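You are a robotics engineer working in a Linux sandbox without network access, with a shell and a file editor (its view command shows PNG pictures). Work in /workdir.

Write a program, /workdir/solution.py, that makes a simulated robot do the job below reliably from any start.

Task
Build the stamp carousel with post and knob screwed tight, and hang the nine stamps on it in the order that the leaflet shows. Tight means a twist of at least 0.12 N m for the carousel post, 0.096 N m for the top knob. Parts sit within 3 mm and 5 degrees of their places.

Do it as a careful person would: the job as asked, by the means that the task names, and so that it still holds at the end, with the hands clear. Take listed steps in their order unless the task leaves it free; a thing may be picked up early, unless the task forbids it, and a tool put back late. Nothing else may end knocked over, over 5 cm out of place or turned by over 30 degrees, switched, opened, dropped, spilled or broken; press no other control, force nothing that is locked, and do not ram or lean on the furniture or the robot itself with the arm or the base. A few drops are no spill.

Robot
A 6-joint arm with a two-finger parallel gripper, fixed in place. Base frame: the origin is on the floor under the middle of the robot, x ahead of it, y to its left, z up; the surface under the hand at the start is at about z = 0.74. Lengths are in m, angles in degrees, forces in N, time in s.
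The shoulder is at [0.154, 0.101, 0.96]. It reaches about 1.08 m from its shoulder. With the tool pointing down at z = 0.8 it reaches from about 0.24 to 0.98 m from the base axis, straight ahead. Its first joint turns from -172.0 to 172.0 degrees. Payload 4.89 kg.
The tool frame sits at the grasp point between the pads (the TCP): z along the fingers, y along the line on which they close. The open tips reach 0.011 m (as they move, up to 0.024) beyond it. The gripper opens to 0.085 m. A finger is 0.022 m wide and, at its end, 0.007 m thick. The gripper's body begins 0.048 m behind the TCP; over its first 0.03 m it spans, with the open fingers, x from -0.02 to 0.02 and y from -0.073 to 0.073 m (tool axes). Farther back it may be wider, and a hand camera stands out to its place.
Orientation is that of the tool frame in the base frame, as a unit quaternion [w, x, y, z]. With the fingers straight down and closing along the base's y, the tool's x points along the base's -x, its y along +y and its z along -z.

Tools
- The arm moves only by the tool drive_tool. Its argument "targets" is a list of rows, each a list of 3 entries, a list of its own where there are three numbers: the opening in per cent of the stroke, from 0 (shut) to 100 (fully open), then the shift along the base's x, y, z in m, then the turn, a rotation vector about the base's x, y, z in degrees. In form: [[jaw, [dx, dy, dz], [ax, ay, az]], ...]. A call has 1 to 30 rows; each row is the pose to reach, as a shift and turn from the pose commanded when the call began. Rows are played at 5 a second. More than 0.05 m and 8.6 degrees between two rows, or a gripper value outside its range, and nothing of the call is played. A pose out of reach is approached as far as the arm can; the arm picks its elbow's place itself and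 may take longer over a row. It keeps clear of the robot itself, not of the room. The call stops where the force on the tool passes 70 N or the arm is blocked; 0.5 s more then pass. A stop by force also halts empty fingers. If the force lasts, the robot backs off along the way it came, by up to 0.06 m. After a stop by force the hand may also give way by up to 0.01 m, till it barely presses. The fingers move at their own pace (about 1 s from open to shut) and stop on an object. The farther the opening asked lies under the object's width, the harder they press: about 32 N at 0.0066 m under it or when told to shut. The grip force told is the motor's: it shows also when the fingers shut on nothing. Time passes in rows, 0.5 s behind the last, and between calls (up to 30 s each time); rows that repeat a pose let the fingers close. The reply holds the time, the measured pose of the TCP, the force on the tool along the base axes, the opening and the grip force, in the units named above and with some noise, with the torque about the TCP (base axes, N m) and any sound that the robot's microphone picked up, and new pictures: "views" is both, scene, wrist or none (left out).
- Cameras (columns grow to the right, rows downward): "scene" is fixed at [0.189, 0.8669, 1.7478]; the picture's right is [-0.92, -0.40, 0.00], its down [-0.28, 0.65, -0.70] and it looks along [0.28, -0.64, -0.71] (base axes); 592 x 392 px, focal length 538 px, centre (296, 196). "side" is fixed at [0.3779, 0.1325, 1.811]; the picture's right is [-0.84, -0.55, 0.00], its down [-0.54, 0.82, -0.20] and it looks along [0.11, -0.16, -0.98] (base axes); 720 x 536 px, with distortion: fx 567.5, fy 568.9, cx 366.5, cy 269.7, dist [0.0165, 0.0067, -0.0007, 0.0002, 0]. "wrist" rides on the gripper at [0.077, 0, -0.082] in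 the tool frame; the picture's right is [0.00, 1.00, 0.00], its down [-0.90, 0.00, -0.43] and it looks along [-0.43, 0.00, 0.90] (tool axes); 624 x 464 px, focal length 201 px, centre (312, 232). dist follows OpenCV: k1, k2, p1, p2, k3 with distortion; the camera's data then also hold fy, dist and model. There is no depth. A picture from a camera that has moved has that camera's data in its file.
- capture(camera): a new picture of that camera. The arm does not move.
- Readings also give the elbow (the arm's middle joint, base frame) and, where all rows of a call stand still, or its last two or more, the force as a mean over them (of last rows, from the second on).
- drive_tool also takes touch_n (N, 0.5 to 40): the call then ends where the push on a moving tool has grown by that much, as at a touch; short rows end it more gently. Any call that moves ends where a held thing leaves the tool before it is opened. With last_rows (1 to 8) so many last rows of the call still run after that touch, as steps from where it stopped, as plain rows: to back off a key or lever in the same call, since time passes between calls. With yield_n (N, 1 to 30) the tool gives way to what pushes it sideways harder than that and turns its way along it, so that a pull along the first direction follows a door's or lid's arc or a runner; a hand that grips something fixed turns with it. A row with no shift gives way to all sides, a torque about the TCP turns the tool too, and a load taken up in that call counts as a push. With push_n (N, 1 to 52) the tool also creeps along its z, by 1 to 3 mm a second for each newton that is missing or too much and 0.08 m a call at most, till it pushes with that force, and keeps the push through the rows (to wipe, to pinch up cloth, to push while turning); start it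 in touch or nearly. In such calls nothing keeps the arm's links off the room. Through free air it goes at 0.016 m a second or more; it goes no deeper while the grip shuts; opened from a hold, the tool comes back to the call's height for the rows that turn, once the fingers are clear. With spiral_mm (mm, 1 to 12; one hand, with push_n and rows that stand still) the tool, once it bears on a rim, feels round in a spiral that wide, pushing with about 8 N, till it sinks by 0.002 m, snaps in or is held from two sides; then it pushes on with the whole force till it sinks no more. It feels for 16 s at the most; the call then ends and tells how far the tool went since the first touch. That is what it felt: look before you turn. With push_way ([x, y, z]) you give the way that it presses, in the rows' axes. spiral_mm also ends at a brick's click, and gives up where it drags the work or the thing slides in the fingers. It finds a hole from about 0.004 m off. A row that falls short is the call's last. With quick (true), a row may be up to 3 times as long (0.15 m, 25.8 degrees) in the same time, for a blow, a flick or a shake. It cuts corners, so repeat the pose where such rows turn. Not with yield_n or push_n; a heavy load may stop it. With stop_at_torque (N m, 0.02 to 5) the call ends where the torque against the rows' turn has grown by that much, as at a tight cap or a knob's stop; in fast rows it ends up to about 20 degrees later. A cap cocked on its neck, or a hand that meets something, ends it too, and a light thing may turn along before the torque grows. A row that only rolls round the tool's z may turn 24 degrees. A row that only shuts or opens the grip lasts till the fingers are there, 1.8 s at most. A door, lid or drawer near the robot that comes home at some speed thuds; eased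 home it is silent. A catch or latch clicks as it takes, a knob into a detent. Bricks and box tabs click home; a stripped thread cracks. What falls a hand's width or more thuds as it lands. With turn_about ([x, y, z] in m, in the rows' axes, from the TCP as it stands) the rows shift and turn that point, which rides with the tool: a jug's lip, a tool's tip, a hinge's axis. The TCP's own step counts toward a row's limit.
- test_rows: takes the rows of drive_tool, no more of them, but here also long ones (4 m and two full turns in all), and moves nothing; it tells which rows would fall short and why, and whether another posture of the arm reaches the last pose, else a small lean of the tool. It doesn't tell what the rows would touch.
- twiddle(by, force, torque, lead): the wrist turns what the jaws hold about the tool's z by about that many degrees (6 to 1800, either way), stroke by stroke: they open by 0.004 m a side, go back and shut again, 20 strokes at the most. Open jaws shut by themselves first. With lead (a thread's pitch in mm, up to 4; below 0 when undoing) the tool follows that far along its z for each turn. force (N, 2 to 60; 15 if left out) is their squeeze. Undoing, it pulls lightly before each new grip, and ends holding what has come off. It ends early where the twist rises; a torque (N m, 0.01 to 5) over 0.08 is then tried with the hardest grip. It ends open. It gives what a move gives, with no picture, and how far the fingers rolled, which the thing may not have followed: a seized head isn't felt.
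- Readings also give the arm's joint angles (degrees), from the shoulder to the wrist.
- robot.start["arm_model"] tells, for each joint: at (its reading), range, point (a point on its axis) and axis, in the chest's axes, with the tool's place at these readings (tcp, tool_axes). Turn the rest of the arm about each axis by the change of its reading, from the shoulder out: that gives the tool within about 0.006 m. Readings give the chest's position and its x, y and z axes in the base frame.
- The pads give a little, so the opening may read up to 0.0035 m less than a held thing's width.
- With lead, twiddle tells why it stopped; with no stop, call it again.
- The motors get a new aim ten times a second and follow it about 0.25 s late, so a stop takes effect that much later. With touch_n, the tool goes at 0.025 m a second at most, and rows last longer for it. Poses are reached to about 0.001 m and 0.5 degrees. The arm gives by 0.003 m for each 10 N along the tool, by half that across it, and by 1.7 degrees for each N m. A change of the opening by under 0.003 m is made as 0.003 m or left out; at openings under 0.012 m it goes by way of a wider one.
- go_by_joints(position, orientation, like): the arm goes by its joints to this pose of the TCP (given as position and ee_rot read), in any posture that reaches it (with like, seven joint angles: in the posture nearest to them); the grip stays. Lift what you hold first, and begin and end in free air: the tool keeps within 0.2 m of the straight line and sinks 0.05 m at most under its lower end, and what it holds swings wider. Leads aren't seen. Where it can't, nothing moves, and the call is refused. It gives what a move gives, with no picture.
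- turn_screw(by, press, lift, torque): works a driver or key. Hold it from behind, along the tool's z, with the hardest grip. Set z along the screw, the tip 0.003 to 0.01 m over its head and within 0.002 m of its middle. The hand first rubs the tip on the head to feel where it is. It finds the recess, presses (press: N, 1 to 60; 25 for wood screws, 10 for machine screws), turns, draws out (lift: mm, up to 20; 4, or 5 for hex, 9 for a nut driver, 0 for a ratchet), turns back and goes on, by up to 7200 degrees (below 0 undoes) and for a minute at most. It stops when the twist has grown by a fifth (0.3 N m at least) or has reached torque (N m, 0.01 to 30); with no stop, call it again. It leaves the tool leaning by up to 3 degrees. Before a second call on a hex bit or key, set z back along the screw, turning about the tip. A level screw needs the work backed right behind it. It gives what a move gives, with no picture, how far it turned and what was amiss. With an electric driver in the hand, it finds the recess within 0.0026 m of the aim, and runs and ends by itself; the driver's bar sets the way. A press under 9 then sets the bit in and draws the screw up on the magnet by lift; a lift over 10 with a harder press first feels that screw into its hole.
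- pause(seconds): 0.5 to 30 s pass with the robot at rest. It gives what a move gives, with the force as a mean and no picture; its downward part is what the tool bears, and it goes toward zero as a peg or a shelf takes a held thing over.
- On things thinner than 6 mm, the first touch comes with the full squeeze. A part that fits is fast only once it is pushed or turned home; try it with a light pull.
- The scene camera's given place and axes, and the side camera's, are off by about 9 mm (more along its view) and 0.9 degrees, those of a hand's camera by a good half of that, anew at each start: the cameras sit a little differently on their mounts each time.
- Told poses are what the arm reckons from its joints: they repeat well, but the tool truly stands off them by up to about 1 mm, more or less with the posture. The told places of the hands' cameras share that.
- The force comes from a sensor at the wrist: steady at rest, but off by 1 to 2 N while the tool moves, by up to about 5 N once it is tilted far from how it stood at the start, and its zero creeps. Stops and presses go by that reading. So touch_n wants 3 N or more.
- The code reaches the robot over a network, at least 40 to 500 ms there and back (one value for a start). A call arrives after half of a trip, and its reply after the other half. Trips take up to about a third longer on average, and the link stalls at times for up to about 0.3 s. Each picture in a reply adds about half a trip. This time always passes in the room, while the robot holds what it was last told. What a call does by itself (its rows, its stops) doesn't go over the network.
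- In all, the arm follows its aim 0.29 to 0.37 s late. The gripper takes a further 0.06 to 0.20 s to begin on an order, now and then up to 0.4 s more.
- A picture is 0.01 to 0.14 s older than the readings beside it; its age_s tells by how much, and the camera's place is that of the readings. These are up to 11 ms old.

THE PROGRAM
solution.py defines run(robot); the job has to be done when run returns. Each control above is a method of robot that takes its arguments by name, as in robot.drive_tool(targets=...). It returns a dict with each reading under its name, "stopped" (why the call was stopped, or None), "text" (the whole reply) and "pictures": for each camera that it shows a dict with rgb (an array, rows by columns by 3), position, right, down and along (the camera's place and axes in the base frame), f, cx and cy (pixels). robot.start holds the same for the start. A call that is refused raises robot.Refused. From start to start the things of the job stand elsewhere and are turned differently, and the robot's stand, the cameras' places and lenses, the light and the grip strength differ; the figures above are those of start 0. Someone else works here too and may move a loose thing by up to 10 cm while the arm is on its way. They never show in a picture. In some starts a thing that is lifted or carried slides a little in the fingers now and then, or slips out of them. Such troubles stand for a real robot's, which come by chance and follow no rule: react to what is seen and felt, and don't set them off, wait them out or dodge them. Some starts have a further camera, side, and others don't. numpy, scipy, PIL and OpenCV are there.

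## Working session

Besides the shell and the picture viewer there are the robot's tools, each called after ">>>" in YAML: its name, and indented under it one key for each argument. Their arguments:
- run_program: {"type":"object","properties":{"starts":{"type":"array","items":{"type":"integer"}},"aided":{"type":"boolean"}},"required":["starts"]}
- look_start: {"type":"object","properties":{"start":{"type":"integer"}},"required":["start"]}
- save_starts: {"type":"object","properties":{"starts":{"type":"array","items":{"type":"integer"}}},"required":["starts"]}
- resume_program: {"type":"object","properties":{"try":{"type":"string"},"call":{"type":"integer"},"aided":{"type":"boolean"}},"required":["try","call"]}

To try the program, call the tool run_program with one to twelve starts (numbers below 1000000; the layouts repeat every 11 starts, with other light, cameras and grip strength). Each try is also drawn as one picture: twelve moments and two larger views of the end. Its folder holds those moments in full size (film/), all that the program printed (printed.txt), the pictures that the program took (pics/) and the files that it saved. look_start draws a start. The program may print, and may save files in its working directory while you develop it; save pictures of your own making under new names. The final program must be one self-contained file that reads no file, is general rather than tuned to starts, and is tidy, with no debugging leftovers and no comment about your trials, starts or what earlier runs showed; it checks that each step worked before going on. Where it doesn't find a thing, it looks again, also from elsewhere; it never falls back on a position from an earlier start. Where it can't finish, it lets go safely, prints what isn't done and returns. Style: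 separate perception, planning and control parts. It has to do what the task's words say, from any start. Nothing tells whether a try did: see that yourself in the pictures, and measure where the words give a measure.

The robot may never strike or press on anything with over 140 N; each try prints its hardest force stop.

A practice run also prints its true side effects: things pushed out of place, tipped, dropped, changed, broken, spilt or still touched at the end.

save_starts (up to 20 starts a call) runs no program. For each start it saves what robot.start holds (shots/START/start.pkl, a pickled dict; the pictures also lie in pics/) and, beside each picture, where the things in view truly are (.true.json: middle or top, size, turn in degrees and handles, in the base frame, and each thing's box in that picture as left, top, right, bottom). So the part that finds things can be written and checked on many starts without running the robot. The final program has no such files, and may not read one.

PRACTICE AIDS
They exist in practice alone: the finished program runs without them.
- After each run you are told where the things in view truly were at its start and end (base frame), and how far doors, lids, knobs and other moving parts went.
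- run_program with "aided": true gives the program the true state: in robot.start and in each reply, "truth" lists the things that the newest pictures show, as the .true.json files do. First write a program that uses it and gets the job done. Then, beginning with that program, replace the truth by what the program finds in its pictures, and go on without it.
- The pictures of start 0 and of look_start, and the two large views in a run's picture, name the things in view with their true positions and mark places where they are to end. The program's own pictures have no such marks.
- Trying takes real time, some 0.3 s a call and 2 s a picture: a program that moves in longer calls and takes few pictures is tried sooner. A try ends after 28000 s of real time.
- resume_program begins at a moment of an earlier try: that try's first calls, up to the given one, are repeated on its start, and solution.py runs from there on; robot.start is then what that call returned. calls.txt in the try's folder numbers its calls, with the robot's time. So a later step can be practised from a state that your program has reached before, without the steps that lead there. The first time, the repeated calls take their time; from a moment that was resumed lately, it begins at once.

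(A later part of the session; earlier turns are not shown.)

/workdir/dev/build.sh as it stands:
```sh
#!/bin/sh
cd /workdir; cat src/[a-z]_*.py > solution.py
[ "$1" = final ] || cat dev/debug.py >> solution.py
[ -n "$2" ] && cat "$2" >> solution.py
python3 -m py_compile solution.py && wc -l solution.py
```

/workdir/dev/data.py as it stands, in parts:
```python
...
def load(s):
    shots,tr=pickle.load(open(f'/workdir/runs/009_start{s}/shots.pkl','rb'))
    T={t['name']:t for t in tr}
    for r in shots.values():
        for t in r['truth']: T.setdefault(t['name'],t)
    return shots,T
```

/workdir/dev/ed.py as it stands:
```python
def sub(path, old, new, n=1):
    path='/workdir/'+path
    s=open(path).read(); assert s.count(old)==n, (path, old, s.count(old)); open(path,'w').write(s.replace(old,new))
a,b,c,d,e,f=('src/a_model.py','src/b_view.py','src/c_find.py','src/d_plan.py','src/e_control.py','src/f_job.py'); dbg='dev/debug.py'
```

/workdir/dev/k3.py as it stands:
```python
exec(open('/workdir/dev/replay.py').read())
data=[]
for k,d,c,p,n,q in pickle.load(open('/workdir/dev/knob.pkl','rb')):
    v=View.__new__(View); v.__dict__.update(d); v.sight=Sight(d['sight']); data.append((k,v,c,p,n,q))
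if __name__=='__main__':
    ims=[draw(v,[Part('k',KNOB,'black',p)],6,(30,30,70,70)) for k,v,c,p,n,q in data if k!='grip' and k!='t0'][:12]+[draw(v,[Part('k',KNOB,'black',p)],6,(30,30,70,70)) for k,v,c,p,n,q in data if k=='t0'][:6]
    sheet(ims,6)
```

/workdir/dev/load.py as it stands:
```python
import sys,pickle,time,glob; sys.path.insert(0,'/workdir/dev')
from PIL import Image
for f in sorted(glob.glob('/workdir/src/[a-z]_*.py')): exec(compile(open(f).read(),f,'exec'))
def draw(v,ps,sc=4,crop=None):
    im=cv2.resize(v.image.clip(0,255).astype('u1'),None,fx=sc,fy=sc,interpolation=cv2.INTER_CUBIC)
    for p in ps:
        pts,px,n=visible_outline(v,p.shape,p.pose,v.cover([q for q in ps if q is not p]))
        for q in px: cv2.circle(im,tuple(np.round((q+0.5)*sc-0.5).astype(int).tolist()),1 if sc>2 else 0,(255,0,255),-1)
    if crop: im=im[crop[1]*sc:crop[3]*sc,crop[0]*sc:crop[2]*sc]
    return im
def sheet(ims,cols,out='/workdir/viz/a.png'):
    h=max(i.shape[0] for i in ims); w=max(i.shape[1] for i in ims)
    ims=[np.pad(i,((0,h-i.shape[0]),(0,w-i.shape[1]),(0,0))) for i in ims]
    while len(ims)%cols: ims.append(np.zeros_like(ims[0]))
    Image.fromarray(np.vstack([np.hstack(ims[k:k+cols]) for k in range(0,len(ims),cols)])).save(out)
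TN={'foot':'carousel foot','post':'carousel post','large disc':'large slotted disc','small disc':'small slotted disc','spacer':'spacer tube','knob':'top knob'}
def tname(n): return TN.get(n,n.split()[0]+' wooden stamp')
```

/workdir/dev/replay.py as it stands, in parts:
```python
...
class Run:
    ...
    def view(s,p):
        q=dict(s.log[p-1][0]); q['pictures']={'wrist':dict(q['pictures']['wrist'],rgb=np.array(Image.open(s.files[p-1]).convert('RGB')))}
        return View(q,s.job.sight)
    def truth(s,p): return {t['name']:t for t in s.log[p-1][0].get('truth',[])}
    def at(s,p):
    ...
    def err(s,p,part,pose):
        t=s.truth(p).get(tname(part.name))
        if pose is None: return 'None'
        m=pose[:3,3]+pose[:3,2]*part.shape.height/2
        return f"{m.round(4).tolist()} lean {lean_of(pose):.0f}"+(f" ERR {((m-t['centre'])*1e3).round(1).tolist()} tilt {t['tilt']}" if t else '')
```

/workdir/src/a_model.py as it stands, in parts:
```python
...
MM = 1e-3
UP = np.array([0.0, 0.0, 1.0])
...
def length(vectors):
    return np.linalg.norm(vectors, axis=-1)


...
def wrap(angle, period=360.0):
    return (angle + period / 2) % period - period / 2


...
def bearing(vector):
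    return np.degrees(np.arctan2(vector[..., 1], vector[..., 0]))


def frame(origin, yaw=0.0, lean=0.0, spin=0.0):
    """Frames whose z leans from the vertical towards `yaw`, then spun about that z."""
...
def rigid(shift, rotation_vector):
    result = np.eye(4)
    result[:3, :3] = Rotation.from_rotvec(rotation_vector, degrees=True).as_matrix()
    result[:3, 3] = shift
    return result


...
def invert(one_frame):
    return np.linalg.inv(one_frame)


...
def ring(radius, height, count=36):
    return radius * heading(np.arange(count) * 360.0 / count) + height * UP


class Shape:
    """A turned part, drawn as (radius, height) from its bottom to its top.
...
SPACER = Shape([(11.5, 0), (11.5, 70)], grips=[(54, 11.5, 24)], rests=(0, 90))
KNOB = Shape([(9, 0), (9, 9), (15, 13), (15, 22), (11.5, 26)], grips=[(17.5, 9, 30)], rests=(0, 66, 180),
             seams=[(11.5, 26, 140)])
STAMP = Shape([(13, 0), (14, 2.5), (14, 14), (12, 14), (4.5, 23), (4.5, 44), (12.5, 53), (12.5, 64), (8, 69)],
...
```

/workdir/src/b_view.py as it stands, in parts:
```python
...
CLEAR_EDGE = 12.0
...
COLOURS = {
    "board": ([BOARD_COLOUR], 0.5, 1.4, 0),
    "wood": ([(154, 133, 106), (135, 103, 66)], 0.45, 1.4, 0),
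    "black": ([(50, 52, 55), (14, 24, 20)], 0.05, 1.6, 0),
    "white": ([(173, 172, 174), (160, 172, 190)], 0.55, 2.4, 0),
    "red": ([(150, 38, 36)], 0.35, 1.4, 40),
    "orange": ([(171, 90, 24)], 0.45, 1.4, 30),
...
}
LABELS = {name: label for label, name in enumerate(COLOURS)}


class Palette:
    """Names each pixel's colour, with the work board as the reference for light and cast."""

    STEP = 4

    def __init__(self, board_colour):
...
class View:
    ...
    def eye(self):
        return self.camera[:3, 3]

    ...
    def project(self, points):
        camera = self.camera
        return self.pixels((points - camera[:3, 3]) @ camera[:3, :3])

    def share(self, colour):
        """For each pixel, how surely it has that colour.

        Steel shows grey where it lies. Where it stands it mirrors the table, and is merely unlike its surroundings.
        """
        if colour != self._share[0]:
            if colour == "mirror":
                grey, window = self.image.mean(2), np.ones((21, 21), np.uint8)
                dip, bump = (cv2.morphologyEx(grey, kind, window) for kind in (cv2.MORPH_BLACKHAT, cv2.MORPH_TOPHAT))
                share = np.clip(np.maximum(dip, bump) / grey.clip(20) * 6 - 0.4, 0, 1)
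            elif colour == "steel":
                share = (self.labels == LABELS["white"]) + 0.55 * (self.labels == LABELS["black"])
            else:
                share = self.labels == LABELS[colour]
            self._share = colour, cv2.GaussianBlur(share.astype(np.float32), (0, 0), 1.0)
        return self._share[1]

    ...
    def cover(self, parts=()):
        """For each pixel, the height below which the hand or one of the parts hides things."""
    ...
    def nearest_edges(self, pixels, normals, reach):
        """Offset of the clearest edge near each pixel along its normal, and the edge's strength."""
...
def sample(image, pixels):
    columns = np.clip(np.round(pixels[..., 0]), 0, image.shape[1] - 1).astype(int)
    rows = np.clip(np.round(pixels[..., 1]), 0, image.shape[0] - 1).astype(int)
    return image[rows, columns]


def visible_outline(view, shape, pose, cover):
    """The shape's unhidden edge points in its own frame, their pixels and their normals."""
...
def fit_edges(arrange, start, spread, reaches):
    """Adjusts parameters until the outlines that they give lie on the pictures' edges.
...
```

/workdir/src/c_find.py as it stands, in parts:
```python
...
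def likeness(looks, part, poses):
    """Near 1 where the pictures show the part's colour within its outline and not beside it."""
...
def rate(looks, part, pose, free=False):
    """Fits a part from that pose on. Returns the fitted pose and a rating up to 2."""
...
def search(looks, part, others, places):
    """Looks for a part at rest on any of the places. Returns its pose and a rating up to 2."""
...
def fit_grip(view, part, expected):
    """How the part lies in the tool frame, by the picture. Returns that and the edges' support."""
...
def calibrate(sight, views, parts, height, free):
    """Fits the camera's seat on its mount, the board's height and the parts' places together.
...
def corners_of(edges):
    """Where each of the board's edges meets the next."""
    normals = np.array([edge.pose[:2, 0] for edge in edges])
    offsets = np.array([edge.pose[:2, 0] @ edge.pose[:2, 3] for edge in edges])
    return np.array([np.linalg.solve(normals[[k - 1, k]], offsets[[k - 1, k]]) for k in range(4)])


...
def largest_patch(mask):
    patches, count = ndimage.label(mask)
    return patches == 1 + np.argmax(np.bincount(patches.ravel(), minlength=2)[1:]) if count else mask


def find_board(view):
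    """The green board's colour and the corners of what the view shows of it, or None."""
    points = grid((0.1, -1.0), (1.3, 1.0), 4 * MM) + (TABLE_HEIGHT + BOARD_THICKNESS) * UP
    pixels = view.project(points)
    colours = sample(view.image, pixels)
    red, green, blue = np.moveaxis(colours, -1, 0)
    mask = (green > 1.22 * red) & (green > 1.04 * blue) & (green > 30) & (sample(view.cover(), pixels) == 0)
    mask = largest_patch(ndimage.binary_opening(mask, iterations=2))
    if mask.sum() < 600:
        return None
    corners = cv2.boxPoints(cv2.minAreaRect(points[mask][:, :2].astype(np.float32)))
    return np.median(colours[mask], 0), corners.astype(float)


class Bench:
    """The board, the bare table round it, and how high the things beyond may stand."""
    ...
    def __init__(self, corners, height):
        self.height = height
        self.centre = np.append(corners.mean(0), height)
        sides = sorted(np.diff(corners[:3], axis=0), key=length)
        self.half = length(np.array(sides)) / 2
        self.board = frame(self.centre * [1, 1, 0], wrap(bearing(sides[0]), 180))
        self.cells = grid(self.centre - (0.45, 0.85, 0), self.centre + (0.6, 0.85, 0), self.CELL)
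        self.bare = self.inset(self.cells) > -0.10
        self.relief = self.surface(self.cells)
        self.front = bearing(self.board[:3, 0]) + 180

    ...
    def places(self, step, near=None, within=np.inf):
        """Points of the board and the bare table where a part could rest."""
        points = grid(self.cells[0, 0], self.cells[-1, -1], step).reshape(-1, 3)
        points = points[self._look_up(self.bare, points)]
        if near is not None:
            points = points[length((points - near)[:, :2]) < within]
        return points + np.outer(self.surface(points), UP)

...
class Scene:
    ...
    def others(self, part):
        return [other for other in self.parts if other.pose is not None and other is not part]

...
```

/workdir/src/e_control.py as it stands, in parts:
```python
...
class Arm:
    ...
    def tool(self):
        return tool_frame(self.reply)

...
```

View /workdir/viz/a.png

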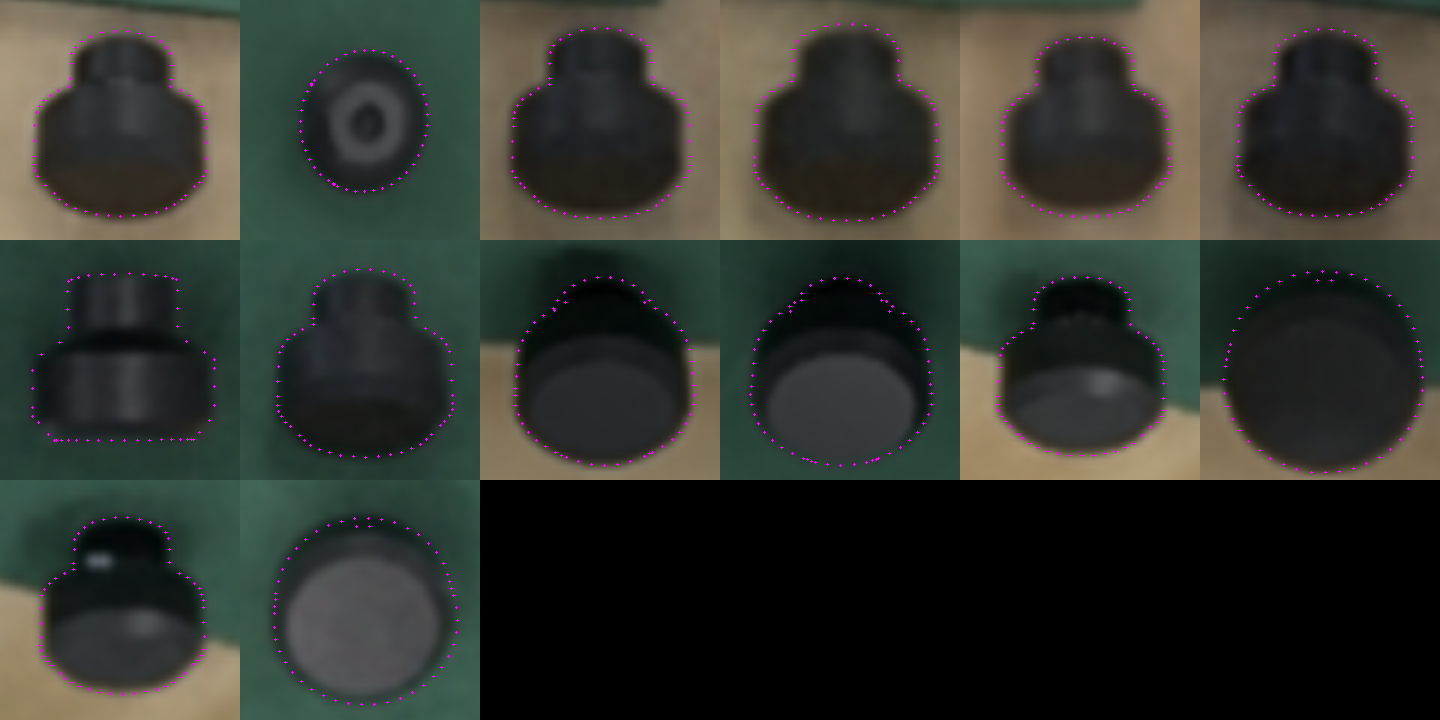

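```bash
cd /workdir; cat > dev/k4.py <<'EOF'
__name__='x'
exec(open('/workdir/dev/k3.py').read())
from scipy.optimize import minimize
def shape_of(q):
    r0,h0,h1,h2,r3=q
    return Shape([(r0,0),(r0,h0),(15,h1),(15,h2),(r3,26)],grips=[(17.5,9,30)],rests=(0,66,180),seams=[(r3,26,140)])
def cost(q,verbose=False):
    S=shape_of(q); out=[]
    for k,v,c,p,n,_ in data:
        lying=k=='t66'
        ax=frame(p[:3,3]+p[:3,2]*0.013,bearing(p[:3,2]))
        posed=lambda x: ax@rigid(x[:3],x[3:])@invert(ax)@p
        x,s=fit_edges(lambda x:[(v,c,S,posed(x))],np.zeros(6),[2*MM,2*MM,0.15*MM,0,2*lying,5*lying],(2,1.5,1.5))
        pts,px,nr=visible_outline(v,S,posed(x),c); off,st=v.nearest_edges(px,nr,1.5)
        w=np.clip(st/CLEAR_EDGE-0.3,0,1); out.append((w*np.minimum(off**2,0.6)).sum()/w.sum())
    return np.mean(out)
q0=np.array([9,9,13,22,11.5]); print(cost(q0))
r=minimize(cost,q0,method='Nelder-Mead',options=dict(maxfev=120,initial_simplex=np.vstack([q0,q0+np.diag([-.8,1,1,1,.5])]),xatol=.05,fatol=1e-4))
print(r.x.round(2),r.fun)
EOF
time python3 dev/k4.py
```

```text
0.13665440095575127
[ 8.88  9.91 12.55 21.89 11.04] 0.1016634057995928
real	0m58.141s
user	0m58.247s
sys	0m0.076s
```

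```bash
cd /workdir; cat > dev/k5.py <<'EOF'
exec(open('/workdir/dev/replay.py').read())
import re
cases=[]
for d in sorted(glob.glob('/workdir/runs/02[678]*')):
    if not os.path.exists(d+'/log.pkl'): continue
    for l in open(d+'/log.txt'):
        m=re.search(r' p(\d+)  grip knob.*ERR (\[.*?\]) tilt (\d+)',l)
        if m: cases.append((d.split('/')[-1],int(m[1]),int(m[3])))
shapes={'old':KNOB}
for nm,(h0,h1,r3) in {'a':(10,12.5,11),'b':(10,13,11),'c':(10,12,11)}.items():
    shapes[nm]=Shape([(9,0),(9,h0),(15,h1),(15,22),(r3,26)],grips=[(17.5,9,30)],rests=(0,66,180),seams=[(r3,26,140)])
res={k:[] for k in shapes}
for n,p,tilt in cases:
    r=Run(n); j=r.at(p); v=r.view(p); k=r.P['knob']; e=j.arm.load.grip; line=f'{n[-7:]} p{p} t{tilt}'
    for nm,S in shapes.items():
        KNOB=k.shape=S
        g,s=fit_grip(v,k,e); pt=lambda g:g[:3,3]+0.0175*g[:3,2]
        d=(pt(g)-pt(e))*1e3; P=v.tool@g; sl=np.degrees(np.arcsin(P[:3,2]@v.tool[:3,0]))
        if tilt<2: res[nm].append([s,d[0],d[2],sl])
        line+=f' | {s:.2f} {d[0]:4.1f} {d[2]:4.1f} {sl:4.1f}'
    if tilt>1 or n=='028_start81': print(line)
for nm in res: print(nm,np.mean(res[nm],0).round(2),np.std(res[nm],0).round(2),np.min(res[nm],0).round(2),np.max(res[nm],0).round(2))
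EOF
time python3 dev/k5.py
```

```text
start58 p54 t90 | 1.00 -0.3  3.7 47.7 | 0.95  0.1  2.9 45.5 | 0.93  0.1  2.9 45.6 | 0.91  0.1  3.0 45.7
start74 p61 t19 | 0.70  2.5 -4.5  2.0 | 0.61  2.6 -5.1  1.6 | 0.60  2.5 -4.9  1.5 | 0.64  0.1 -3.1 -4.7
start74 p62 t17 | 0.65 -1.1  0.6 -2.6 | 0.59  2.6 -3.2 -1.0 | 0.60  0.3 -0.9  1.4 | 0.62  0.4 -1.0  1.4
start74 p63 t11 | 0.55  0.6 -0.0 -2.5 | 0.54  0.9 -0.8 -2.7 | 0.56  1.2 -1.0 -2.5 | 0.51  0.5 -0.4 -2.9
start81 p51 t1 | 0.97 -0.6  2.0 -40.9 | 0.95 -0.7  2.0 -40.5 | 0.95 -0.6  2.0 -40.5 | 0.91 -0.6  1.9 -41.1
start81 p54 t0 | 0.84  2.2 -1.5  3.0 | 0.63  1.1  0.0  4.4 | 0.69  1.4 -0.4  4.4 | 0.62  2.1 -1.3  4.0
start81 p55 t7 | 0.85 -1.3  1.4 -0.8 | 0.65 -0.3  0.1  0.8 | 0.67 -0.2  0.0  0.0 | 0.67 -0.4  0.3  0.4
start81 p56 t7 | 0.84 -0.2  0.1 -0.5 | 0.65  0.7 -0.9  0.3 | 0.65  0.6 -0.8  0.3 | 0.66  0.8 -1.0  0.7
start81 p57 t6 | 0.86  0.6 -0.0 -0.3 | 0.60  1.4 -0.9  0.4 | 0.72  1.3 -0.7  0.6 | 0.59  0.4  0.3  1.4
old [ 0.86  0.16  0.3  -8.1 ] [ 0.08  0.81  0.72 17.43] [  0.75  -1.77  -1.54 -52.97] [1.   2.21 2.24 3.75]
a [ 0.72  0.46 -0.23 -7.84] [ 0.11  1.02  1.07 17.52] [  0.58  -1.65  -2.28 -51.54] [0.99 3.12 2.16 5.12]
b [ 0.74  0.64 -0.35 -7.41] [ 0.11  0.85  1.05 17.71] [  0.59  -1.57  -2.42 -51.53] [0.97 2.37 1.96 4.86]
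c [ 0.7   0.09  0.12 -8.58] [ 0.11  1.12  1.32 17.63] [  0.54  -4.16  -1.81 -51.53] [0.97 2.1  5.93 5.07]
real	0m49.643s
user	0m49.621s
sys	0m0.179s
```

```bash
cd /workdir; cat > dev/k4.py <<'EOF'
__name__='x'
exec(open('/workdir/dev/k3.py').read())
from scipy.optimize import minimize
def shape_of(q):
    r0,h0,h1,h2,r3,R,H=q
    return Shape([(r0,0),(r0,h0),(R,h1),(R,h2),(r3,H)],grips=[(17.5,9,30)],rests=(0,66,180),seams=[(r3,H,140)])
def cost(q,kinds):
    S=shape_of(q); out=[]
    for k,v,c,p,n,_ in data:
        if k not in kinds: continue
        lying=k=='t66'
        ax=frame(p[:3,3]+p[:3,2]*0.013,bearing(p[:3,2]))
        posed=lambda x: ax@rigid(x[:3],x[3:])@invert(ax)@p
        x,s=fit_edges(lambda x:[(v,c,S,posed(x))],np.zeros(6),[2*MM,2*MM,(1 if k=='grip' else .15)*MM,0,2*lying,5*lying],(2,1.5,1.5))
        pts,px,nr=visible_outline(v,S,posed(x),c); off,st=v.nearest_edges(px,nr,2)
        w=np.clip(st/CLEAR_EDGE-0.3,0,1); out.append(-(w*np.exp(-off**2/0.5)).mean())
    return np.mean(out)
q0=np.array([9,9,13,22,11.5,15,26])
for kinds in (('grip',),('t0','t66','t180')):
    print(cost(q0,kinds))
    r=minimize(cost,q0,args=(kinds,),method='Nelder-Mead',options=dict(maxfev=200,initial_simplex=np.vstack([q0,q0+np.diag([-.8,1,1,1,.5,-.3,.6])]),xatol=.05,fatol=1e-4))
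    print(kinds,r.x.round(2),r.fun)
EOF
time python3 dev/k4.py
```

```text
-0.625443441219394
('grip',) [ 8.76  8.9  12.86 22.08 12.04 15.02 25.47] -0.7731366303664494
-0.7931788706851393
('t0', 't66', 't180') [ 8.59  9.36 12.33 22.53 11.46 14.83 25.39] -0.8445752328048762
real	1m31.598s
user	1m31.721s
sys	0m0.044s
```

```bash
cd /workdir; python3 - <<'EOF'
s=open('dev/k5.py').read()
a=s.index("for nm,(h0"); b=s.index("res={")
s=s[:a]+"""for nm,(r0,h0,h1,h2,r3,H) in {'a':(8.7,9,12.7,22.2,12,25.5),'b':(9,9,13,22,12,25.5),'c':(9,9,13,22,12,26),'d':(8.7,9,12.5,22.3,11.8,25.4)}.items():
    shapes[nm]=Shape([(r0,0),(r0,h0),(15,h1),(15,h2),(r3,H)],grips=[(17.5,9,30)],rests=(0,66,180),seams=[(r3,H,140)])
"""+s[b:].replace("if tilt<2:","if tilt<2 and v.tool[2,2]<-0.99:")
open('dev/k5.py','w').write(s)
EOF
time python3 dev/k5.py
```

```text
start58 p54 t90 | 1.00 -0.3  3.7 47.7 | 1.00 -0.1  3.1 43.9 | 0.96 -0.1  3.2 43.9 | 0.98 -1.5  4.5 43.5 | 1.00  0.2  2.8 43.2
start74 p61 t19 | 0.70  2.5 -4.5  2.0 | 0.71  2.4 -4.3  1.8 | 0.74  2.6 -4.6  2.2 | 0.71  1.4 -3.1  0.6 | 0.68  2.9 -5.1  1.7
start74 p62 t17 | 0.65 -1.1  0.6 -2.6 | 0.59  1.0 -1.0  1.8 | 0.62  0.8 -1.0  0.3 | 0.62  1.8 -1.4 -0.4 | 0.61  1.7 -2.1 -0.0
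start74 p63 t11 | 0.55  0.6 -0.0 -2.5 | 0.59  0.8 -0.2 -2.8 | 0.57  0.5  0.0 -2.4 | 0.58  0.2  0.6 -6.2 | 0.59  1.6 -1.3 -2.9
start81 p51 t1 | 0.97 -0.6  2.0 -40.9 | 0.98  0.2  0.4 -41.5 | 0.98 -0.2  0.8 -41.4 | 0.97 -0.7  2.1 -41.4 | 0.97  0.3  0.1 -41.3
start81 p54 t0 | 0.84  2.2 -1.5  3.0 | 0.83  0.3  0.9  0.7 | 0.83  1.5 -1.1  1.3 | 0.81  1.1 -0.2  1.5 | 0.83  0.5  0.6  1.1
start81 p55 t7 | 0.85 -1.3  1.4 -0.8 | 0.86 -1.6  1.6 -3.4 | 0.84 -2.3  2.4 -2.7 | 0.89 -1.5  1.7 -2.8 | 0.87 -1.3  1.1 -3.0
start81 p56 t7 | 0.84 -0.2  0.1 -0.5 | 0.88 -0.4  0.2 -3.4 | 0.87 -0.4  0.2 -3.3 | 0.86 -0.9  1.2 -1.9 | 0.86  0.3 -0.7 -3.0
start81 p57 t6 | 0.86  0.6 -0.0 -0.3 | 0.87  0.3  0.2 -3.3 | 0.91  0.5 -0.2 -3.0 | 0.91  1.5 -0.8 -3.5 | 0.82  1.3 -1.1 -3.4
old [ 0.82  0.39 -0.05  2.34] [0.05 0.78 0.45 0.58] [ 0.75 -1.77 -1.54  0.68] [0.95 2.21 0.99 3.75]
a [ 0.84 -0.03  0.3   0.12] [0.06 0.65 0.35 0.5 ] [ 0.73 -2.39 -0.42 -0.87] [0.95 1.17 0.98 1.93]
b [ 0.84 -0.05  0.25  0.63] [0.06 0.72 0.51 0.54] [ 0.75 -2.44 -1.08 -0.64] [0.98 1.52 1.34 2.21]
c [ 0.84 -0.34  0.93  1.05] [0.06 0.75 0.63 0.51] [ 0.75 -2.39 -0.55  0.1 ] [0.97 1.08 2.3  2.64]
d [ 0.82  0.19 -0.05  0.36] [0.06 0.57 0.36 0.47] [ 0.74 -1.61 -1.11 -0.42] [0.94 1.14 0.79 1.71]
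real	1m0.050s
user	1m0.025s
sys	0m0.163s
```

```bash
cd /workdir; python3 - <<'EOF'
exec(open('/workdir/dev/ed.py').read())
sub(a,"""KNOB = Shape([(9, 0), (9, 9), (15, 13), (15, 22), (11.5, 26)], grips=[(17.5, 9, 30)], rests=(0, 66, 180),
             seams=[(11.5, 26, 140)])""","""KNOB = Shape([(8.7, 0), (8.7, 9), (15, 12.7), (15, 22.2), (12, 25.5)], grips=[(17.5, 9, 30)], rests=(0, 66, 180),
             seams=[(12, 25.5, 140)])""")
EOF
cat > dev/k6.py <<'EOF'
exec(open('/workdir/dev/replay.py').read())
r=Run('028_start74'); ims=[]
j=r.at(58); k=r.P['knob']; print(r.err(58,k,k.pose)); t=r.truth(58)['top knob']['centre']
vs=[r.view(p) for p in (58,59,60,64)]
for p,v in zip((58,59,60,64),vs):
    j=r.at(p); t=r.truth(p)['top knob']['centre']
    looks=[(v,v.cover(j.scene.others(k)))]
    pose,s=rate(looks,k,frame(np.array(t)-0.013*UP)); print(p,s,likeness(looks,k,pose[None]),r.err(p,k,pose))
    q,s=search(looks,k,j.scene.others(k),r.bench.places(3*MM,np.array(t),0.1)); print('   search',s,r.err(p,k,q))
    k.pose=pose; c=v.project(k.middle).astype(int)
    ims.append(draw(v,[k],5,(c[0]-32,c[1]-32,c[0]+32,c[1]+32)))
    ims.append(cv2.resize((np.dstack([v.share('black')]*3)*255).astype('u1')[c[1]-32:c[1]+32,c[0]-32:c[0]+32],None,fx=5,fy=5))
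sheet(ims,4)
EOF
python3 dev/k6.py
```

```text
[0.639, -0.3781, 0.7584] lean 0 ERR [-0.0, -0.1, -0.6] tilt 0
58 0.9430102731780259 [0.29295028] [0.6389, -0.3781, 0.7588] lean 0 ERR [-0.1, -0.1, -0.2] tilt 0
   search 1.2001886507100652 [0.6408, -0.3807, 0.7597] lean 65 ERR [1.8, -2.7, 0.7] tilt 0
59 1.8733721250201907 [0.95146398] [0.6388, -0.3777, 0.7588] lean 0 ERR [-0.2, 0.3, -0.2] tilt 0
   search 1.8727250104370543 [0.6388, -0.3776, 0.7584] lean 0 ERR [-0.2, 0.4, -0.6] tilt 0
60 1.9033552659033088 [0.95061472] [0.6389, -0.3783, 0.7588] lean 0 ERR [-0.1, -0.3, -0.2] tilt 0
   search 1.9057053970089861 [0.639, -0.3783, 0.7584] lean 0 ERR [-0.0, -0.3, -0.6] tilt 0
64 1.2902148426166768 [0.47159845] [0.6509, -0.1779, 0.7588] lean 0 ERR [-0.1, 0.1, -0.2] tilt 0
   search 1.324695842760721 [0.6541, -0.1786, 0.7591] lean 66 ERR [3.1, -0.6, 0.1] tilt 0
```

View /workdir/viz/a.png

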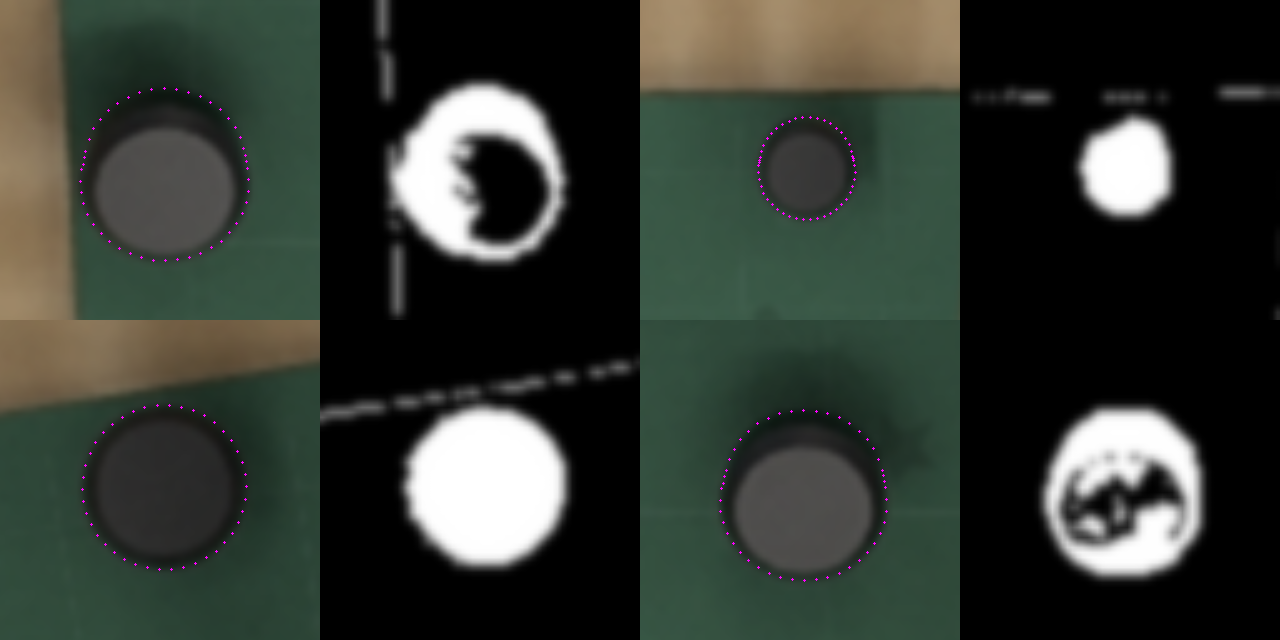

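```bash
cd /workdir; cat > dev/k7.py <<'EOF'
exec(open('/workdir/dev/replay.py').read())
import re
out=[];cases=[]
for d in sorted(glob.glob('/workdir/runs/02[0-8]*')):
    if not os.path.exists(d+'/log.pkl'): continue
    r=None
    for l in open(d+'/log.txt'):
        m=re.search(r' p(\d+)  follow knob (\d+) (\w+) ([\d.]+).*lean ([\d.]+) ERR (\[.*?\]) tilt (\d+)',l)
        if not m: continue
        r=r or Run(d.split('/')[-1]); p=int(m[1]); cases.append((d.split('/')[-1],p))
        if int(m[7])>1: continue
        v=r.view(p); t=np.array(r.truth(p)['top knob']['centre'])
        px=v.project(t+ring(0.006,0.013,8)); c=sample(v.image,px).mean(0); lab=sample(v.labels,px)
        out.append((round(c[1]/v.sight.palette.board_colour[1],2),d[-7:],p,m[2],m[4],m[5],c.round().tolist(),[list(LABELS)[x][:2] if x<12 else '-' for x in lab]))
for o in sorted(out)[::-1][:16]: print(*o)
print(len(out)); pickle.dump(cases,open('dev/kcases.pkl','wb'))
EOF
python3 dev/k7.py
```

```text
0.97 start74 72 8 1.74 0.0 [83.0, 82.0, 80.0] ['wh', 'wh', 'wh', 'wh', 'wh', 'wh', 'wh', 'wh']
0.93 start74 58 1 1.21 65.7 [80.0, 79.0, 77.0] ['wh', 'wh', 'wh', 'wh', 'wh', 'wh', 'bl', 'bl']
0.92 start74 64 1 1.45 65.5 [79.0, 77.0, 76.0] ['bl', 'bl', 'bl', 'wh', 'wh', 'wh', 'wh', 'wh']
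0.91 start71 52 1 0.88 0.0 [77.0, 78.0, 81.0] ['bl', 'bl', 'bl', 'wh', 'wh', 'wh', 'wh', 'wh']
0.9 start65 100 1 1.75 0.0 [87.0, 87.0, 91.0] ['bl', 'bl', 'bl', 'bl', 'bl', 'bl', 'bl', 'bl']
0.89 start65 119 1 1.80 0.0 [86.0, 86.0, 90.0] ['bl', 'bl', 'bl', 'bl', 'bl', 'bl', 'bl', 'bl']
0.87 start47 457 1 1.92 0.0 [64.0, 63.0, 62.0] ['bl', 'bl', 'bl', 'bl', 'bl', 'bl', 'bl', 'bl']
0.85 start60 53 1 1.75 0.0 [81.0, 81.0, 83.0] ['bl', 'bl', 'bl', 'bl', 'bl', 'bl', 'bl', 'bl']
0.84 start73 19 1 1.69 0.0 [81.0, 79.0, 80.0] ['bl', 'bl', 'bl', 'bl', 'bl', 'bl', 'bl', 'bl']
0.84 start62 19 1 1.73 0.0 [80.0, 80.0, 82.0] ['bl', 'bl', 'bl', 'bl', 'bl', 'bl', 'bl', 'bl']
0.84 start57 97 1 1.68 0.0 [79.0, 75.0, 74.0] ['bl', 'bl', 'bl', 'bl', 'bl', 'bl', 'bl', 'bl']
0.83 start79 60 1 1.93 0.0 [77.0, 80.0, 88.0] ['bl', 'bl', 'bl', 'bl', 'bl', 'bl', 'bl', 'bl']
0.81 start75 55 1 1.89 0.0 [70.0, 79.0, 86.0] ['bl', 'bl', 'bl', 'bl', 'bl', 'bl', 'bl', 'bl']
0.8 start74 69 5 1.94 0.0 [68.0, 67.0, 66.0] ['bl', 'bl', 'bl', 'bl', 'bl', 'bl', 'bl', 'bl']
0.8 start63 42 1 1.66 0.0 [72.0, 72.0, 71.0] ['bl', 'bl', 'bl', 'bl', 'bl', 'bl', 'bl', 'bl']
0.79 start54 95 1 1.85 0.0 [63.0, 65.0, 67.0] ['bl', 'bl', 'bl', 'bl', 'bl', 'bl', 'bl', 'bl']
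68
```

```bash
cd /workdir; python3 - <<'EOF'
exec(open('/workdir/dev/ed.py').read())
sub(b,'''    "white": ([(173, 172, 174), (160, 172, 190)], 0.55, 2.4, 0),
''','''    "grey": ([(173, 172, 174), (160, 172, 190)], 0.55, 0.65, 0),
    "white": ([(173, 172, 174), (160, 172, 190)], 0.67, 2.4, 0),
''')
sub(b,'''LABELS = {name: label for label, name in enumerate(COLOURS)}
''','''LABELS = {name: label for label, name in enumerate(COLOURS)}
# Grey is white in the shade, or black with a sheen.
MIXES = {
    "black": {"black": 1.0, "grey": 0.8},
    "white": {"white": 1.0, "grey": 1.0},
    "steel": {"white": 1.0, "grey": 1.0, "black": 0.55},
}
''')
sub(b,'''            elif colour == "steel":
                share = (self.labels == LABELS["white"]) + 0.55 * (self.labels == LABELS["black"])
            else:
                share = self.labels == LABELS[colour]
''','''            else:
                mix = MIXES.get(colour, {colour: 1.0})
                share = sum(weight * (self.labels == LABELS[name]) for name, weight in mix.items())
''')
sub(c,'''    mask = largest_patch(ndimage.binary_opening(mask, iterations=2))
    if mask.sum() < 600:
        return None
    corners = cv2.boxPoints(cv2.minAreaRect(points[mask][:, :2].astype(np.float32)))
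    return np.median(colours[mask], 0), corners.astype(float)
''','''    mask = largest_patch(ndimage.binary_opening(mask, iterations=2))
    wider_than_a_stamp = cv2.getStructuringElement(cv2.MORPH_ELLIPSE, (13, 13))
    body = ndimage.binary_opening(ndimage.binary_fill_holes(mask), wider_than_a_stamp)
    if body.sum() < 600:
        return None
    corners = cv2.boxPoints(cv2.minAreaRect(points[body][:, :2].astype(np.float32)))
    return np.median(colours[mask], 0), corners.astype(float)
''')
sub(c,'''        sides = sorted(np.diff(corners[:3], axis=0), key=length)
        self.half = length(np.array(sides)) / 2
        self.board = frame(self.centre * [1, 1, 0], wrap(bearing(sides[0]), 180))
''','''        short, long = sorted((np.diff(corners[:3], axis=0) + np.diff(corners[[3, 2, 3]], axis=0)[[0]] * 0), key=length)
''') if False else None
EOF
python3 - <<'EOF'
exec(open('/workdir/dev/ed.py').read())
sub(c,'''        sides = sorted(np.diff(corners[:3], axis=0), key=length)
        self.half = length(np.array(sides)) / 2
        self.board = frame(self.centre * [1, 1, 0], wrap(bearing(sides[0]), 180))
''','''        short, long = sorted(np.array([[-1, 1, 1, -1], [-1, -1, 1, 1]]) @ corners / 2, key=length)
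        self.half = length(np.array([short, long])) / 2
        self.board = frame(self.centre * [1, 1, 0], wrap(bearing(long) + 90, 180))
''')
EOF
cat dev/res.sh dev/res2.py; cat > dev/fb.py <<'EOF'
exec(open('/workdir/dev/replay.py').read())
import re
for d in sorted(glob.glob('/workdir/runs/02[678]*')+glob.glob('/workdir/runs/019_start38')+glob.glob('/workdir/runs/013_start32')):
    if not os.path.exists(d+'/log.pkl'): continue
    r=Run(d.split('/')[-1]); n=int(re.search(r' p(\d+) calibrate',open(d+'/log.txt').read())[1])
    sight=r.job.sight; sight.mount=np.eye(4)
    views=[r.view(p) for p in range(1,n+1)]
    # overview: last picture with hand at 1.06
    i=max(k for k,v in enumerate(views) if abs(v.tool[2,3]-1.06)<0.004)
    views=views[i:]; col,cor=find_board(views[0]); sight.palette=Palette(col)
    b=Bench(cor,.746); foot=r.job.foot
    foot.pose,rt=search([(views[0],views[0].cover())],foot,[],b.places(6*MM,b.centre,.35))
    edges=b.edges(); h,s=calibrate(sight,views,[foot,*edges],b.height,[6*MM]*3+[.7]*3)
    calibrate(sight,views[-4:],[foot,*edges],h,[2*MM,2*MM,1e-6,.3,.3,1e-3])
    b2=Bench(corners_of(edges),h)
    print(d[-7:],'rough %.1f'%(b.front-180),b.half.round(3),'foot %.2f'%rt,'sup %.2f'%s,'front %.2f'%(b2.front-180),b2.half.round(4),'%.4f'%h,r.err(n,foot,foot.pose)[-30:])
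EOF
time python3 dev/fb.py
```

```text
#!/bin/sh
# usage: res.sh try pic 'python code using job'
cd /workdir
cat > dev/_res.py <<EOF

def _resume(robot):
    log,mount,col,bench,start=pickle.load(open('/workdir/runs/$1/log.pkl','rb'))
    class R: pass
    r0=robot.start; robot.start=dict(start); job=Job(robot); job.arm.reply=r0 if 'ee_rot' in r0 else log[$2-1][0]; job.arm.opening=job.arm.reply['width']
    job.sight.mount=mount; job.sight.palette=Palette(col)
    b=Bench.__new__(Bench); b.front=180.0; b.__dict__.update(bench)
    q,parts,load=log[$2-1]
    for name,pose,loose in parts:
        if name not in [x.name for x in job.parts]: job.parts.append(Part('peg',PEG,'wood'))
        x=[x for x in job.parts if x.name==name][0]; x.pose=pose; x.loose=loose
        if not loose: job.done.add(x)
    job.scene=Scene(b,job.parts); job.planner=Planner(job.reach,b,job.parts)
    P={p.name.replace(' stamp',''):p for p in job.parts}
    if load:
        x=P[load[0].replace(' stamp','')]; job.arm.load=Load(x,load[1],job.arm.reply['width']); job.arm.opening=0.0
    $3
    print([p.name for p,_ in job.steps if p not in job.done])
_run0=_resume
EOF
sh dev/build.sh dbg dev/_res.py
# usage: res2.py try:call:pic:part[:all] ...   builds a harness that resumes right after a drop
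import sys,os
T={}
for a in sys.argv[1:]:
    n,call,p,part,*rest=a.split(':')
    t=float([l for l in open(f'/workdir/runs/{n}/calls.txt') if l.split()[0]==call][0].split()[1]); T[t]=(n,int(p),part,bool(rest))
open('/workdir/dev/_res.py','w').write('''

def _resume(robot):
    T=%r; n,p,name,everything=T[min(T,key=lambda t:abs(t-robot.start['t']))]
    log,mount,col,bench,start=pickle.load(open('/workdir/runs/'+n+'/log.pkl','rb'))
    r0=robot.start; robot.start=dict(start); job=Job(robot); job.arm.reply=r0; job.arm.opening=job.arm.reply['width']
    job.sight.mount=mount; job.sight.palette=Palette(col)
    b=Bench.__new__(Bench); b.front=180.0; b.__dict__.update(bench)
    q,parts,load=log[p-1]
    for nm,pose,loose in parts:
        if nm not in [x.name for x in job.parts]: job.parts.append(Part('peg',PEG,'wood'))
        x=[x for x in job.parts if x.name==nm][0]; x.pose=pose; x.loose=loose
        if not loose: job.done.add(x)
    job.scene=Scene(b,job.parts); job.planner=Planner(job.reach,b,job.parts)
    part={p.name.replace(' stamp',''):p for p in job.parts}[name]; part.pose=None
    if not everything: job.steps=job.steps[:1+[s[0] for s in job.steps].index(part)]
    job.recover(part); job.build(); job.withdraw()
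    print('left',[p.name for p,_ in job.steps if p not in job.done])
_run0=_resume
'''%T)
os.system('cd /workdir && sh dev/build.sh dbg dev/_res.py')
start32 rough 0.0 [0.15  0.342] foot 1.81 sup 0.88 front -0.02 [0.1543 0.3489] 0.7452 0 ERR [-0.1, 0.2, -0.8] tilt 0
start38 rough 0.0 [0.15  0.342] foot 1.67 sup 0.85 front 0.04 [0.1542 0.3485] 0.7460  0 ERR [-1.2, 0.5, 0.0] tilt 0
start54 rough 0.0 [0.15 0.34] foot 1.73 sup 0.92 front -0.01 [0.1543 0.3486] 0.7455  ERR [-1.2, -1.2, -0.5] tilt 0
start55 rough 0.0 [0.152 0.346] foot 1.90 sup 0.94 front -0.01 [0.1544 0.3487] 0.7458 0 ERR [0.1, -0.3, -0.2] tilt 0
start58 rough 0.0 [0.156 0.354] foot 1.75 sup 0.89 front 0.06 [0.1543 0.3483] 0.7460  0 ERR [-1.2, 0.1, 0.0] tilt 0
start59 rough 0.0 [0.154 0.352] foot 1.82 sup 0.88 front 0.05 [0.1544 0.3489] 0.7458  0 ERR [0.4, 0.8, -0.2] tilt 0
start60 rough -0.5 [0.15 0.34] foot 1.74 sup 0.89 front -0.02 [0.1541 0.3481] 0.7460  ERR [-0.1, -0.2, -0.0] tilt 0
start61 rough 0.5 [0.155 0.35 ] foot 1.69 sup 0.85 front -0.02 [0.1542 0.3486] 0.7452 0 ERR [-0.0, 0.7, -0.8] tilt 0
start62 rough 0.0 [0.154 0.354] foot 1.80 sup 0.93 front 0.01 [0.1545 0.3492] 0.7453  0 ERR [0.2, 0.8, -0.7] tilt 0
start63 rough -0.4 [0.155 0.351] foot 1.82 sup 0.91 front -0.15 [0.1544 0.3487] 0.7455 0 ERR [0.6, -2.0, -0.5] tilt 0
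start53 rough 0.0 [0.154 0.35 ] foot 1.74 sup 0.89 front -0.00 [0.1544 0.3488] 0.7460 0 ERR [-0.1, 1.3, -0.0] tilt 0
start56 rough 0.0 [0.15  0.348] foot 1.85 sup 0.90 front -0.01 [0.1543 0.3488] 0.7461 0 ERR [-0.7, -0.6, 0.1] tilt 0
start57 rough 0.0 [0.15  0.348] foot 1.78 sup 0.90 front -0.00 [0.1542 0.3485] 0.7456  ERR [-0.6, -0.3, -0.4] tilt 0
start64 rough 0.0 [0.148 0.34 ] foot 1.48 sup 0.89 front 0.02 [0.1543 0.3486] 0.7454  0 ERR [0.2, 0.1, -0.6] tilt 0
start65 rough -0.5 [0.153 0.348] foot 1.85 sup 0.92 front 0.00 [0.1543 0.3486] 0.7458 0 ERR [0.5, -0.7, -0.2] tilt 0
start66 rough 0.0 [0.154 0.354] foot 1.71 sup 0.90 front -0.01 [0.1542 0.3484] 0.7449 0 ERR [-0.6, 0.5, -1.1] tilt 0
start69 rough 0.0 [0.15  0.336] foot 1.48 sup 0.88 front -0.12 [0.1543 0.3487] 0.7452  ERR [-0.4, -0.4, -0.8] tilt 0
start70 rough 0.0 [0.146 0.338] foot 1.36 sup 0.86 front 0.02 [0.1542 0.3488] 0.7459 0 ERR [-0.2, 1.1, -0.1] tilt 0
start71 rough 0.5 [0.157 0.357] foot 1.58 sup 0.91 front -0.04 [0.1544 0.3486] 0.7460 0 ERR [-1.1, 0.1, -0.0] tilt 0
start72 rough 0.0 [0.154 0.348] foot 1.85 sup 0.92 front -0.02 [0.1545 0.349 ] 0.7455 0 ERR [-1.0, 0.5, -0.5] tilt 0
start73 rough 0.4 [0.151 0.35 ] foot 1.81 sup 0.93 front 0.02 [0.1544 0.3489] 0.7459 0 ERR [0.0, -0.9, -0.1] tilt 0
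start74 rough 0.0 [0.154 0.35 ] foot 1.79 sup 0.91 front -0.01 [0.1543 0.3485] 0.7456  ERR [-0.0, -0.3, -0.4] tilt 0
start75 rough 0.0 [0.158 0.364] foot 1.49 sup 0.90 front -0.04 [0.1544 0.3487] 0.7464 0 ERR [-0.9, -1.2, 0.4] tilt 0
start76 rough 0.0 [0.154 0.35 ] foot 1.85 sup 0.93 front 0.01 [0.1545 0.3489] 0.7454 0 ERR [-0.9, 0.6, -0.6] tilt 0
start77 rough 0.0 [0.152 0.348] foot 1.73 sup 0.90 front 0.01 [0.1543 0.3486] 0.7460 n 0 ERR [0.6, 0.5, 0.0] tilt 0
start78 rough 0.0 [0.154 0.352] foot 1.84 sup 0.90 front -0.04 [0.1544 0.3489] 0.7460  0 ERR [-0.0, 0.4, 0.0] tilt 0
start79 rough 0.0 [0.156 0.356] foot 1.75 sup 0.93 front -0.01 [0.1544 0.3488] 0.7454 0 ERR [-0.5, 1.0, -0.6] tilt 0
start80 rough 0.0 [0.154 0.348] foot 1.77 sup 0.86 front 0.02 [0.1543 0.3487] 0.7460 0 ERR [-0.5, -0.7, 0.0] tilt 0
start81 rough 0.4 [0.151 0.345] foot 1.79 sup 0.88 front -0.03 [0.1545 0.349 ] 0.7456 0 ERR [1.7, -0.2, -0.4] tilt 0
real	0m29.403s
user	0m40.388s
sys	0m0.228s
```

```bash
cd /workdir; grep "grip knob" runs/028_start77/log.txt | cut -c1-60; sh dev/res.sh 028_start77 60 'arm=job.arm; load=arm.load; job.check_grip(); g0=load.grip.copy()
    for off in ((0,0),(1.5,0),(0,2.2),(-3,0),(0,-4),(5,0)):
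        load.grip=g0.copy(); job.check_grip(); ax=job.axis+np.array([*off,0])*MM
        h=lambda z: holding(load.grip,ax+z*UP,[0])[0]
        arm.move([h(POST_TOP+0.010)],0.02); arm.trim(h(POST_TOP+0.010)); f0=np.array(arm.reply["ft_force"])
        arm.feel(h(POST_TOP-0.007)); z=(arm.load_pose[2,3]-job.axis[2]-POST_TOP)*1e3; f1=np.array(arm.reply["ft_force"])-f0
        arm.wrench(ax,45,0.2); f2=np.array(arm.reply["ft_force"])-f0; here=arm.hand
        t=arm.feel(shifted(here,4*MM*UP),4,1*MM); f3=np.array(arm.reply["ft_force"])-f0
        print(off,"z %.1f"%z,f1.round(1),f2.round(1),"pull",t,"%.1f"%((arm.hand-here)[2]*1e3),f3.round(1))
        arm.move([here],0.01)
        back=here.copy(); back[3]+=70; arm._play(between([arm.hand,back],0.01,3)); t=arm.feel(shifted(arm.hand,0.015*UP),5,2*MM); print("  undone",t,arm.hand.round(3))
        if t: break
        arm.move([h(POST_TOP+0.018)],0.02)'; grep -n "def holding" -A12 src/d_plan.py
```

```text
 826.7 c318 p57  grip knob 0.97 d [-0.9, 0.6, 1.2] th -0.4 w
 864.1 c334 p60  grip knob 0.85 d [0.4, 0.5, 0.2] th -2.8 w 
2352 solution.py
115:def holding(grip, origin, yaws):
116-    """For each yaw, the hand pose that holds a part upright with its bottom at `origin`."""
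117-    hands = np.array([[0, 0, 0, yaw, pitch_for(grip, 0)] for yaw in yaws], float)
118-    hands[:, :3] = origin - (hand_frame(hands) @ grip)[:, :3, 3]
119-    return hands
120-
121-
122-def resting(load, spot, yaw, pitch):
123-    """The hand pose that rests the load with its middle over a spot."""
124-    hand = np.array([0, 0, 0, yaw, pitch], float)
125-    held = replace(load.part, pose=hand_frame(hand) @ load.grip)
126-    lowest = held.pose[2, 3] - held.shape.rest_height(lean_of(held.pose))
127-    return shifted(hand, spot - (*held.middle[:2], lowest))
```

>>> resume_program:
  try: "028_start77"
  call: 334
  aided: true

```text
start 77: the program ran to its end; ended at 1042 s after 77 calls; force stops 0; side effects: rack knob is still touched; picture: runs/029_start77/film.png
truly, at the start (base frame, m): spacer tube middle [0.712, 0.092, 0.781], turned -90.0 degrees; large slotted disc middle [0.633, 0.202, 0.756], turned -90.0 degrees; red wooden stamp middle [0.557, -0.108, 0.78], turned 58.0 degrees; orange wooden stamp middle [0.497, 0.116, 0.78], turned 59.0 degrees; yellow wooden stamp middle [0.703, -0.398, 0.753], turned 177.0 degrees; green wooden stamp middle [0.494, 0.282, 0.78], turned -44.0 degrees; blue wooden stamp middle [0.44, 0.064, 0.78], turned -35.0 degrees; small slotted disc middle [0.637, -0.223, 0.756], turned -90.0 degrees; pink wooden stamp middle [0.517, 0.221, 0.78], turned 25.0 degrees; purple wooden stamp middle [0.467, -0.27, 0.78], turned -5.0 degrees; teal wooden stamp middle [0.499, -0.078, 0.78], turned -98.0 degrees; white wooden stamp middle [0.435, 0.35, 0.78], turned -32.0 degrees; carousel post middle [0.692, -0.113, 0.835], turned -90.0 degrees; top knob middle [0.653, -0.371, 0.753], turned -159.0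 degrees
truly, at the end (base frame, m): spacer tube middle [0.597, 0.004, 0.883], turned -75.0 degrees; large slotted disc middle [0.598, 0.004, 0.838], turned -90.0 degrees; red wooden stamp middle [0.528, 0.004, 0.819], turned -19.0 degrees; orange wooden stamp middle [0.576, -0.063, 0.819], turned -4.0 degrees; yellow wooden stamp middle [0.654, -0.037, 0.819], turned 66.0 degrees; green wooden stamp middle [0.654, 0.045, 0.819], turned -98.0 degrees; blue wooden stamp middle [0.575, 0.07, 0.819], turned 132.0 degrees; small slotted disc middle [0.597, 0.004, 0.928], turned -89.0 degrees; pink wooden stamp middle [0.517, 0.221, 0.78], turned 25.0 degrees; purple wooden stamp middle [0.467, -0.27, 0.78], turned -5.0 degrees; teal wooden stamp middle [0.467, -0.098, 0.78], turned -98.0 degrees; white wooden stamp middle [0.435, 0.35, 0.78], turned -32.0 degrees; carousel post middle [0.597, 0.003, 0.857], turned -91.0 degrees; top knob middle [0.602, 0.002, 0.977], turned -56.0 degrees; carousel foot middle [0.597, 0.003, 0.761], turned -91.0 degrees; green work board middle [0.587, 0.002, 0.748], turned -90.0 degrees
(0, 0) z -0.4 [-0.4  0.5  0.8] [-0.8 -0.4  0.1] pull True 0.0 [-0.6  0.3 -1. ]
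  undone False [ 5.9700e-01  3.0000e-03  9.9200e-01  2.5182e+01 -2.7400e-01]
(1.5, 0) z -0.7 [-3.5 -1.6 -0.8] [-4.  -2.1 -0.4] pull True 0.0 [-3.8 -2.1  1.8]
  undone False [ 5.9800e-01  4.0000e-03  9.9200e-01  2.4822e+01 -2.5000e-02]
(0, 2.2) z -0.9 [ 0.9 -2.9  0.5] [ 2.3 -4.8 -0.3] pull True 0.0 [ 1.9 -3.8 -0.3]
  undone False [5.9600e-01 5.0000e-03 9.9200e-01 2.4959e+01 2.9800e-01]
(-3, 0) z 0.2 [ 0.  -0.3  1.1] [ 0.2 -0.8  0.4] pull False 3.9 [-0.2 -0.4  0. ]
  undone False [ 5.9300e-01  3.0000e-03  9.9300e-01  2.5542e+01 -6.9600e-01]
(0, -4) z -0.1 [ 0.1 -0.3  0.5] [ 0.1 -0.3  0.1] pull False 3.5 [ 0.4 -0.5 -0.3]
  undone False [ 0.597 -0.     0.993 25.181  0.311]
(5, 0) z 0.5 [0.2 0.2 0.9] [0.3 0.1 0.4] pull False 4.0 [ 0.1  0.3 -0.1]
  undone False [6.030e-01 2.000e-03 9.920e-01 2.471e+01 8.320e-01]
['knob', 'white stamp', 'teal stamp', 'purple stamp', 'pink stamp']
```

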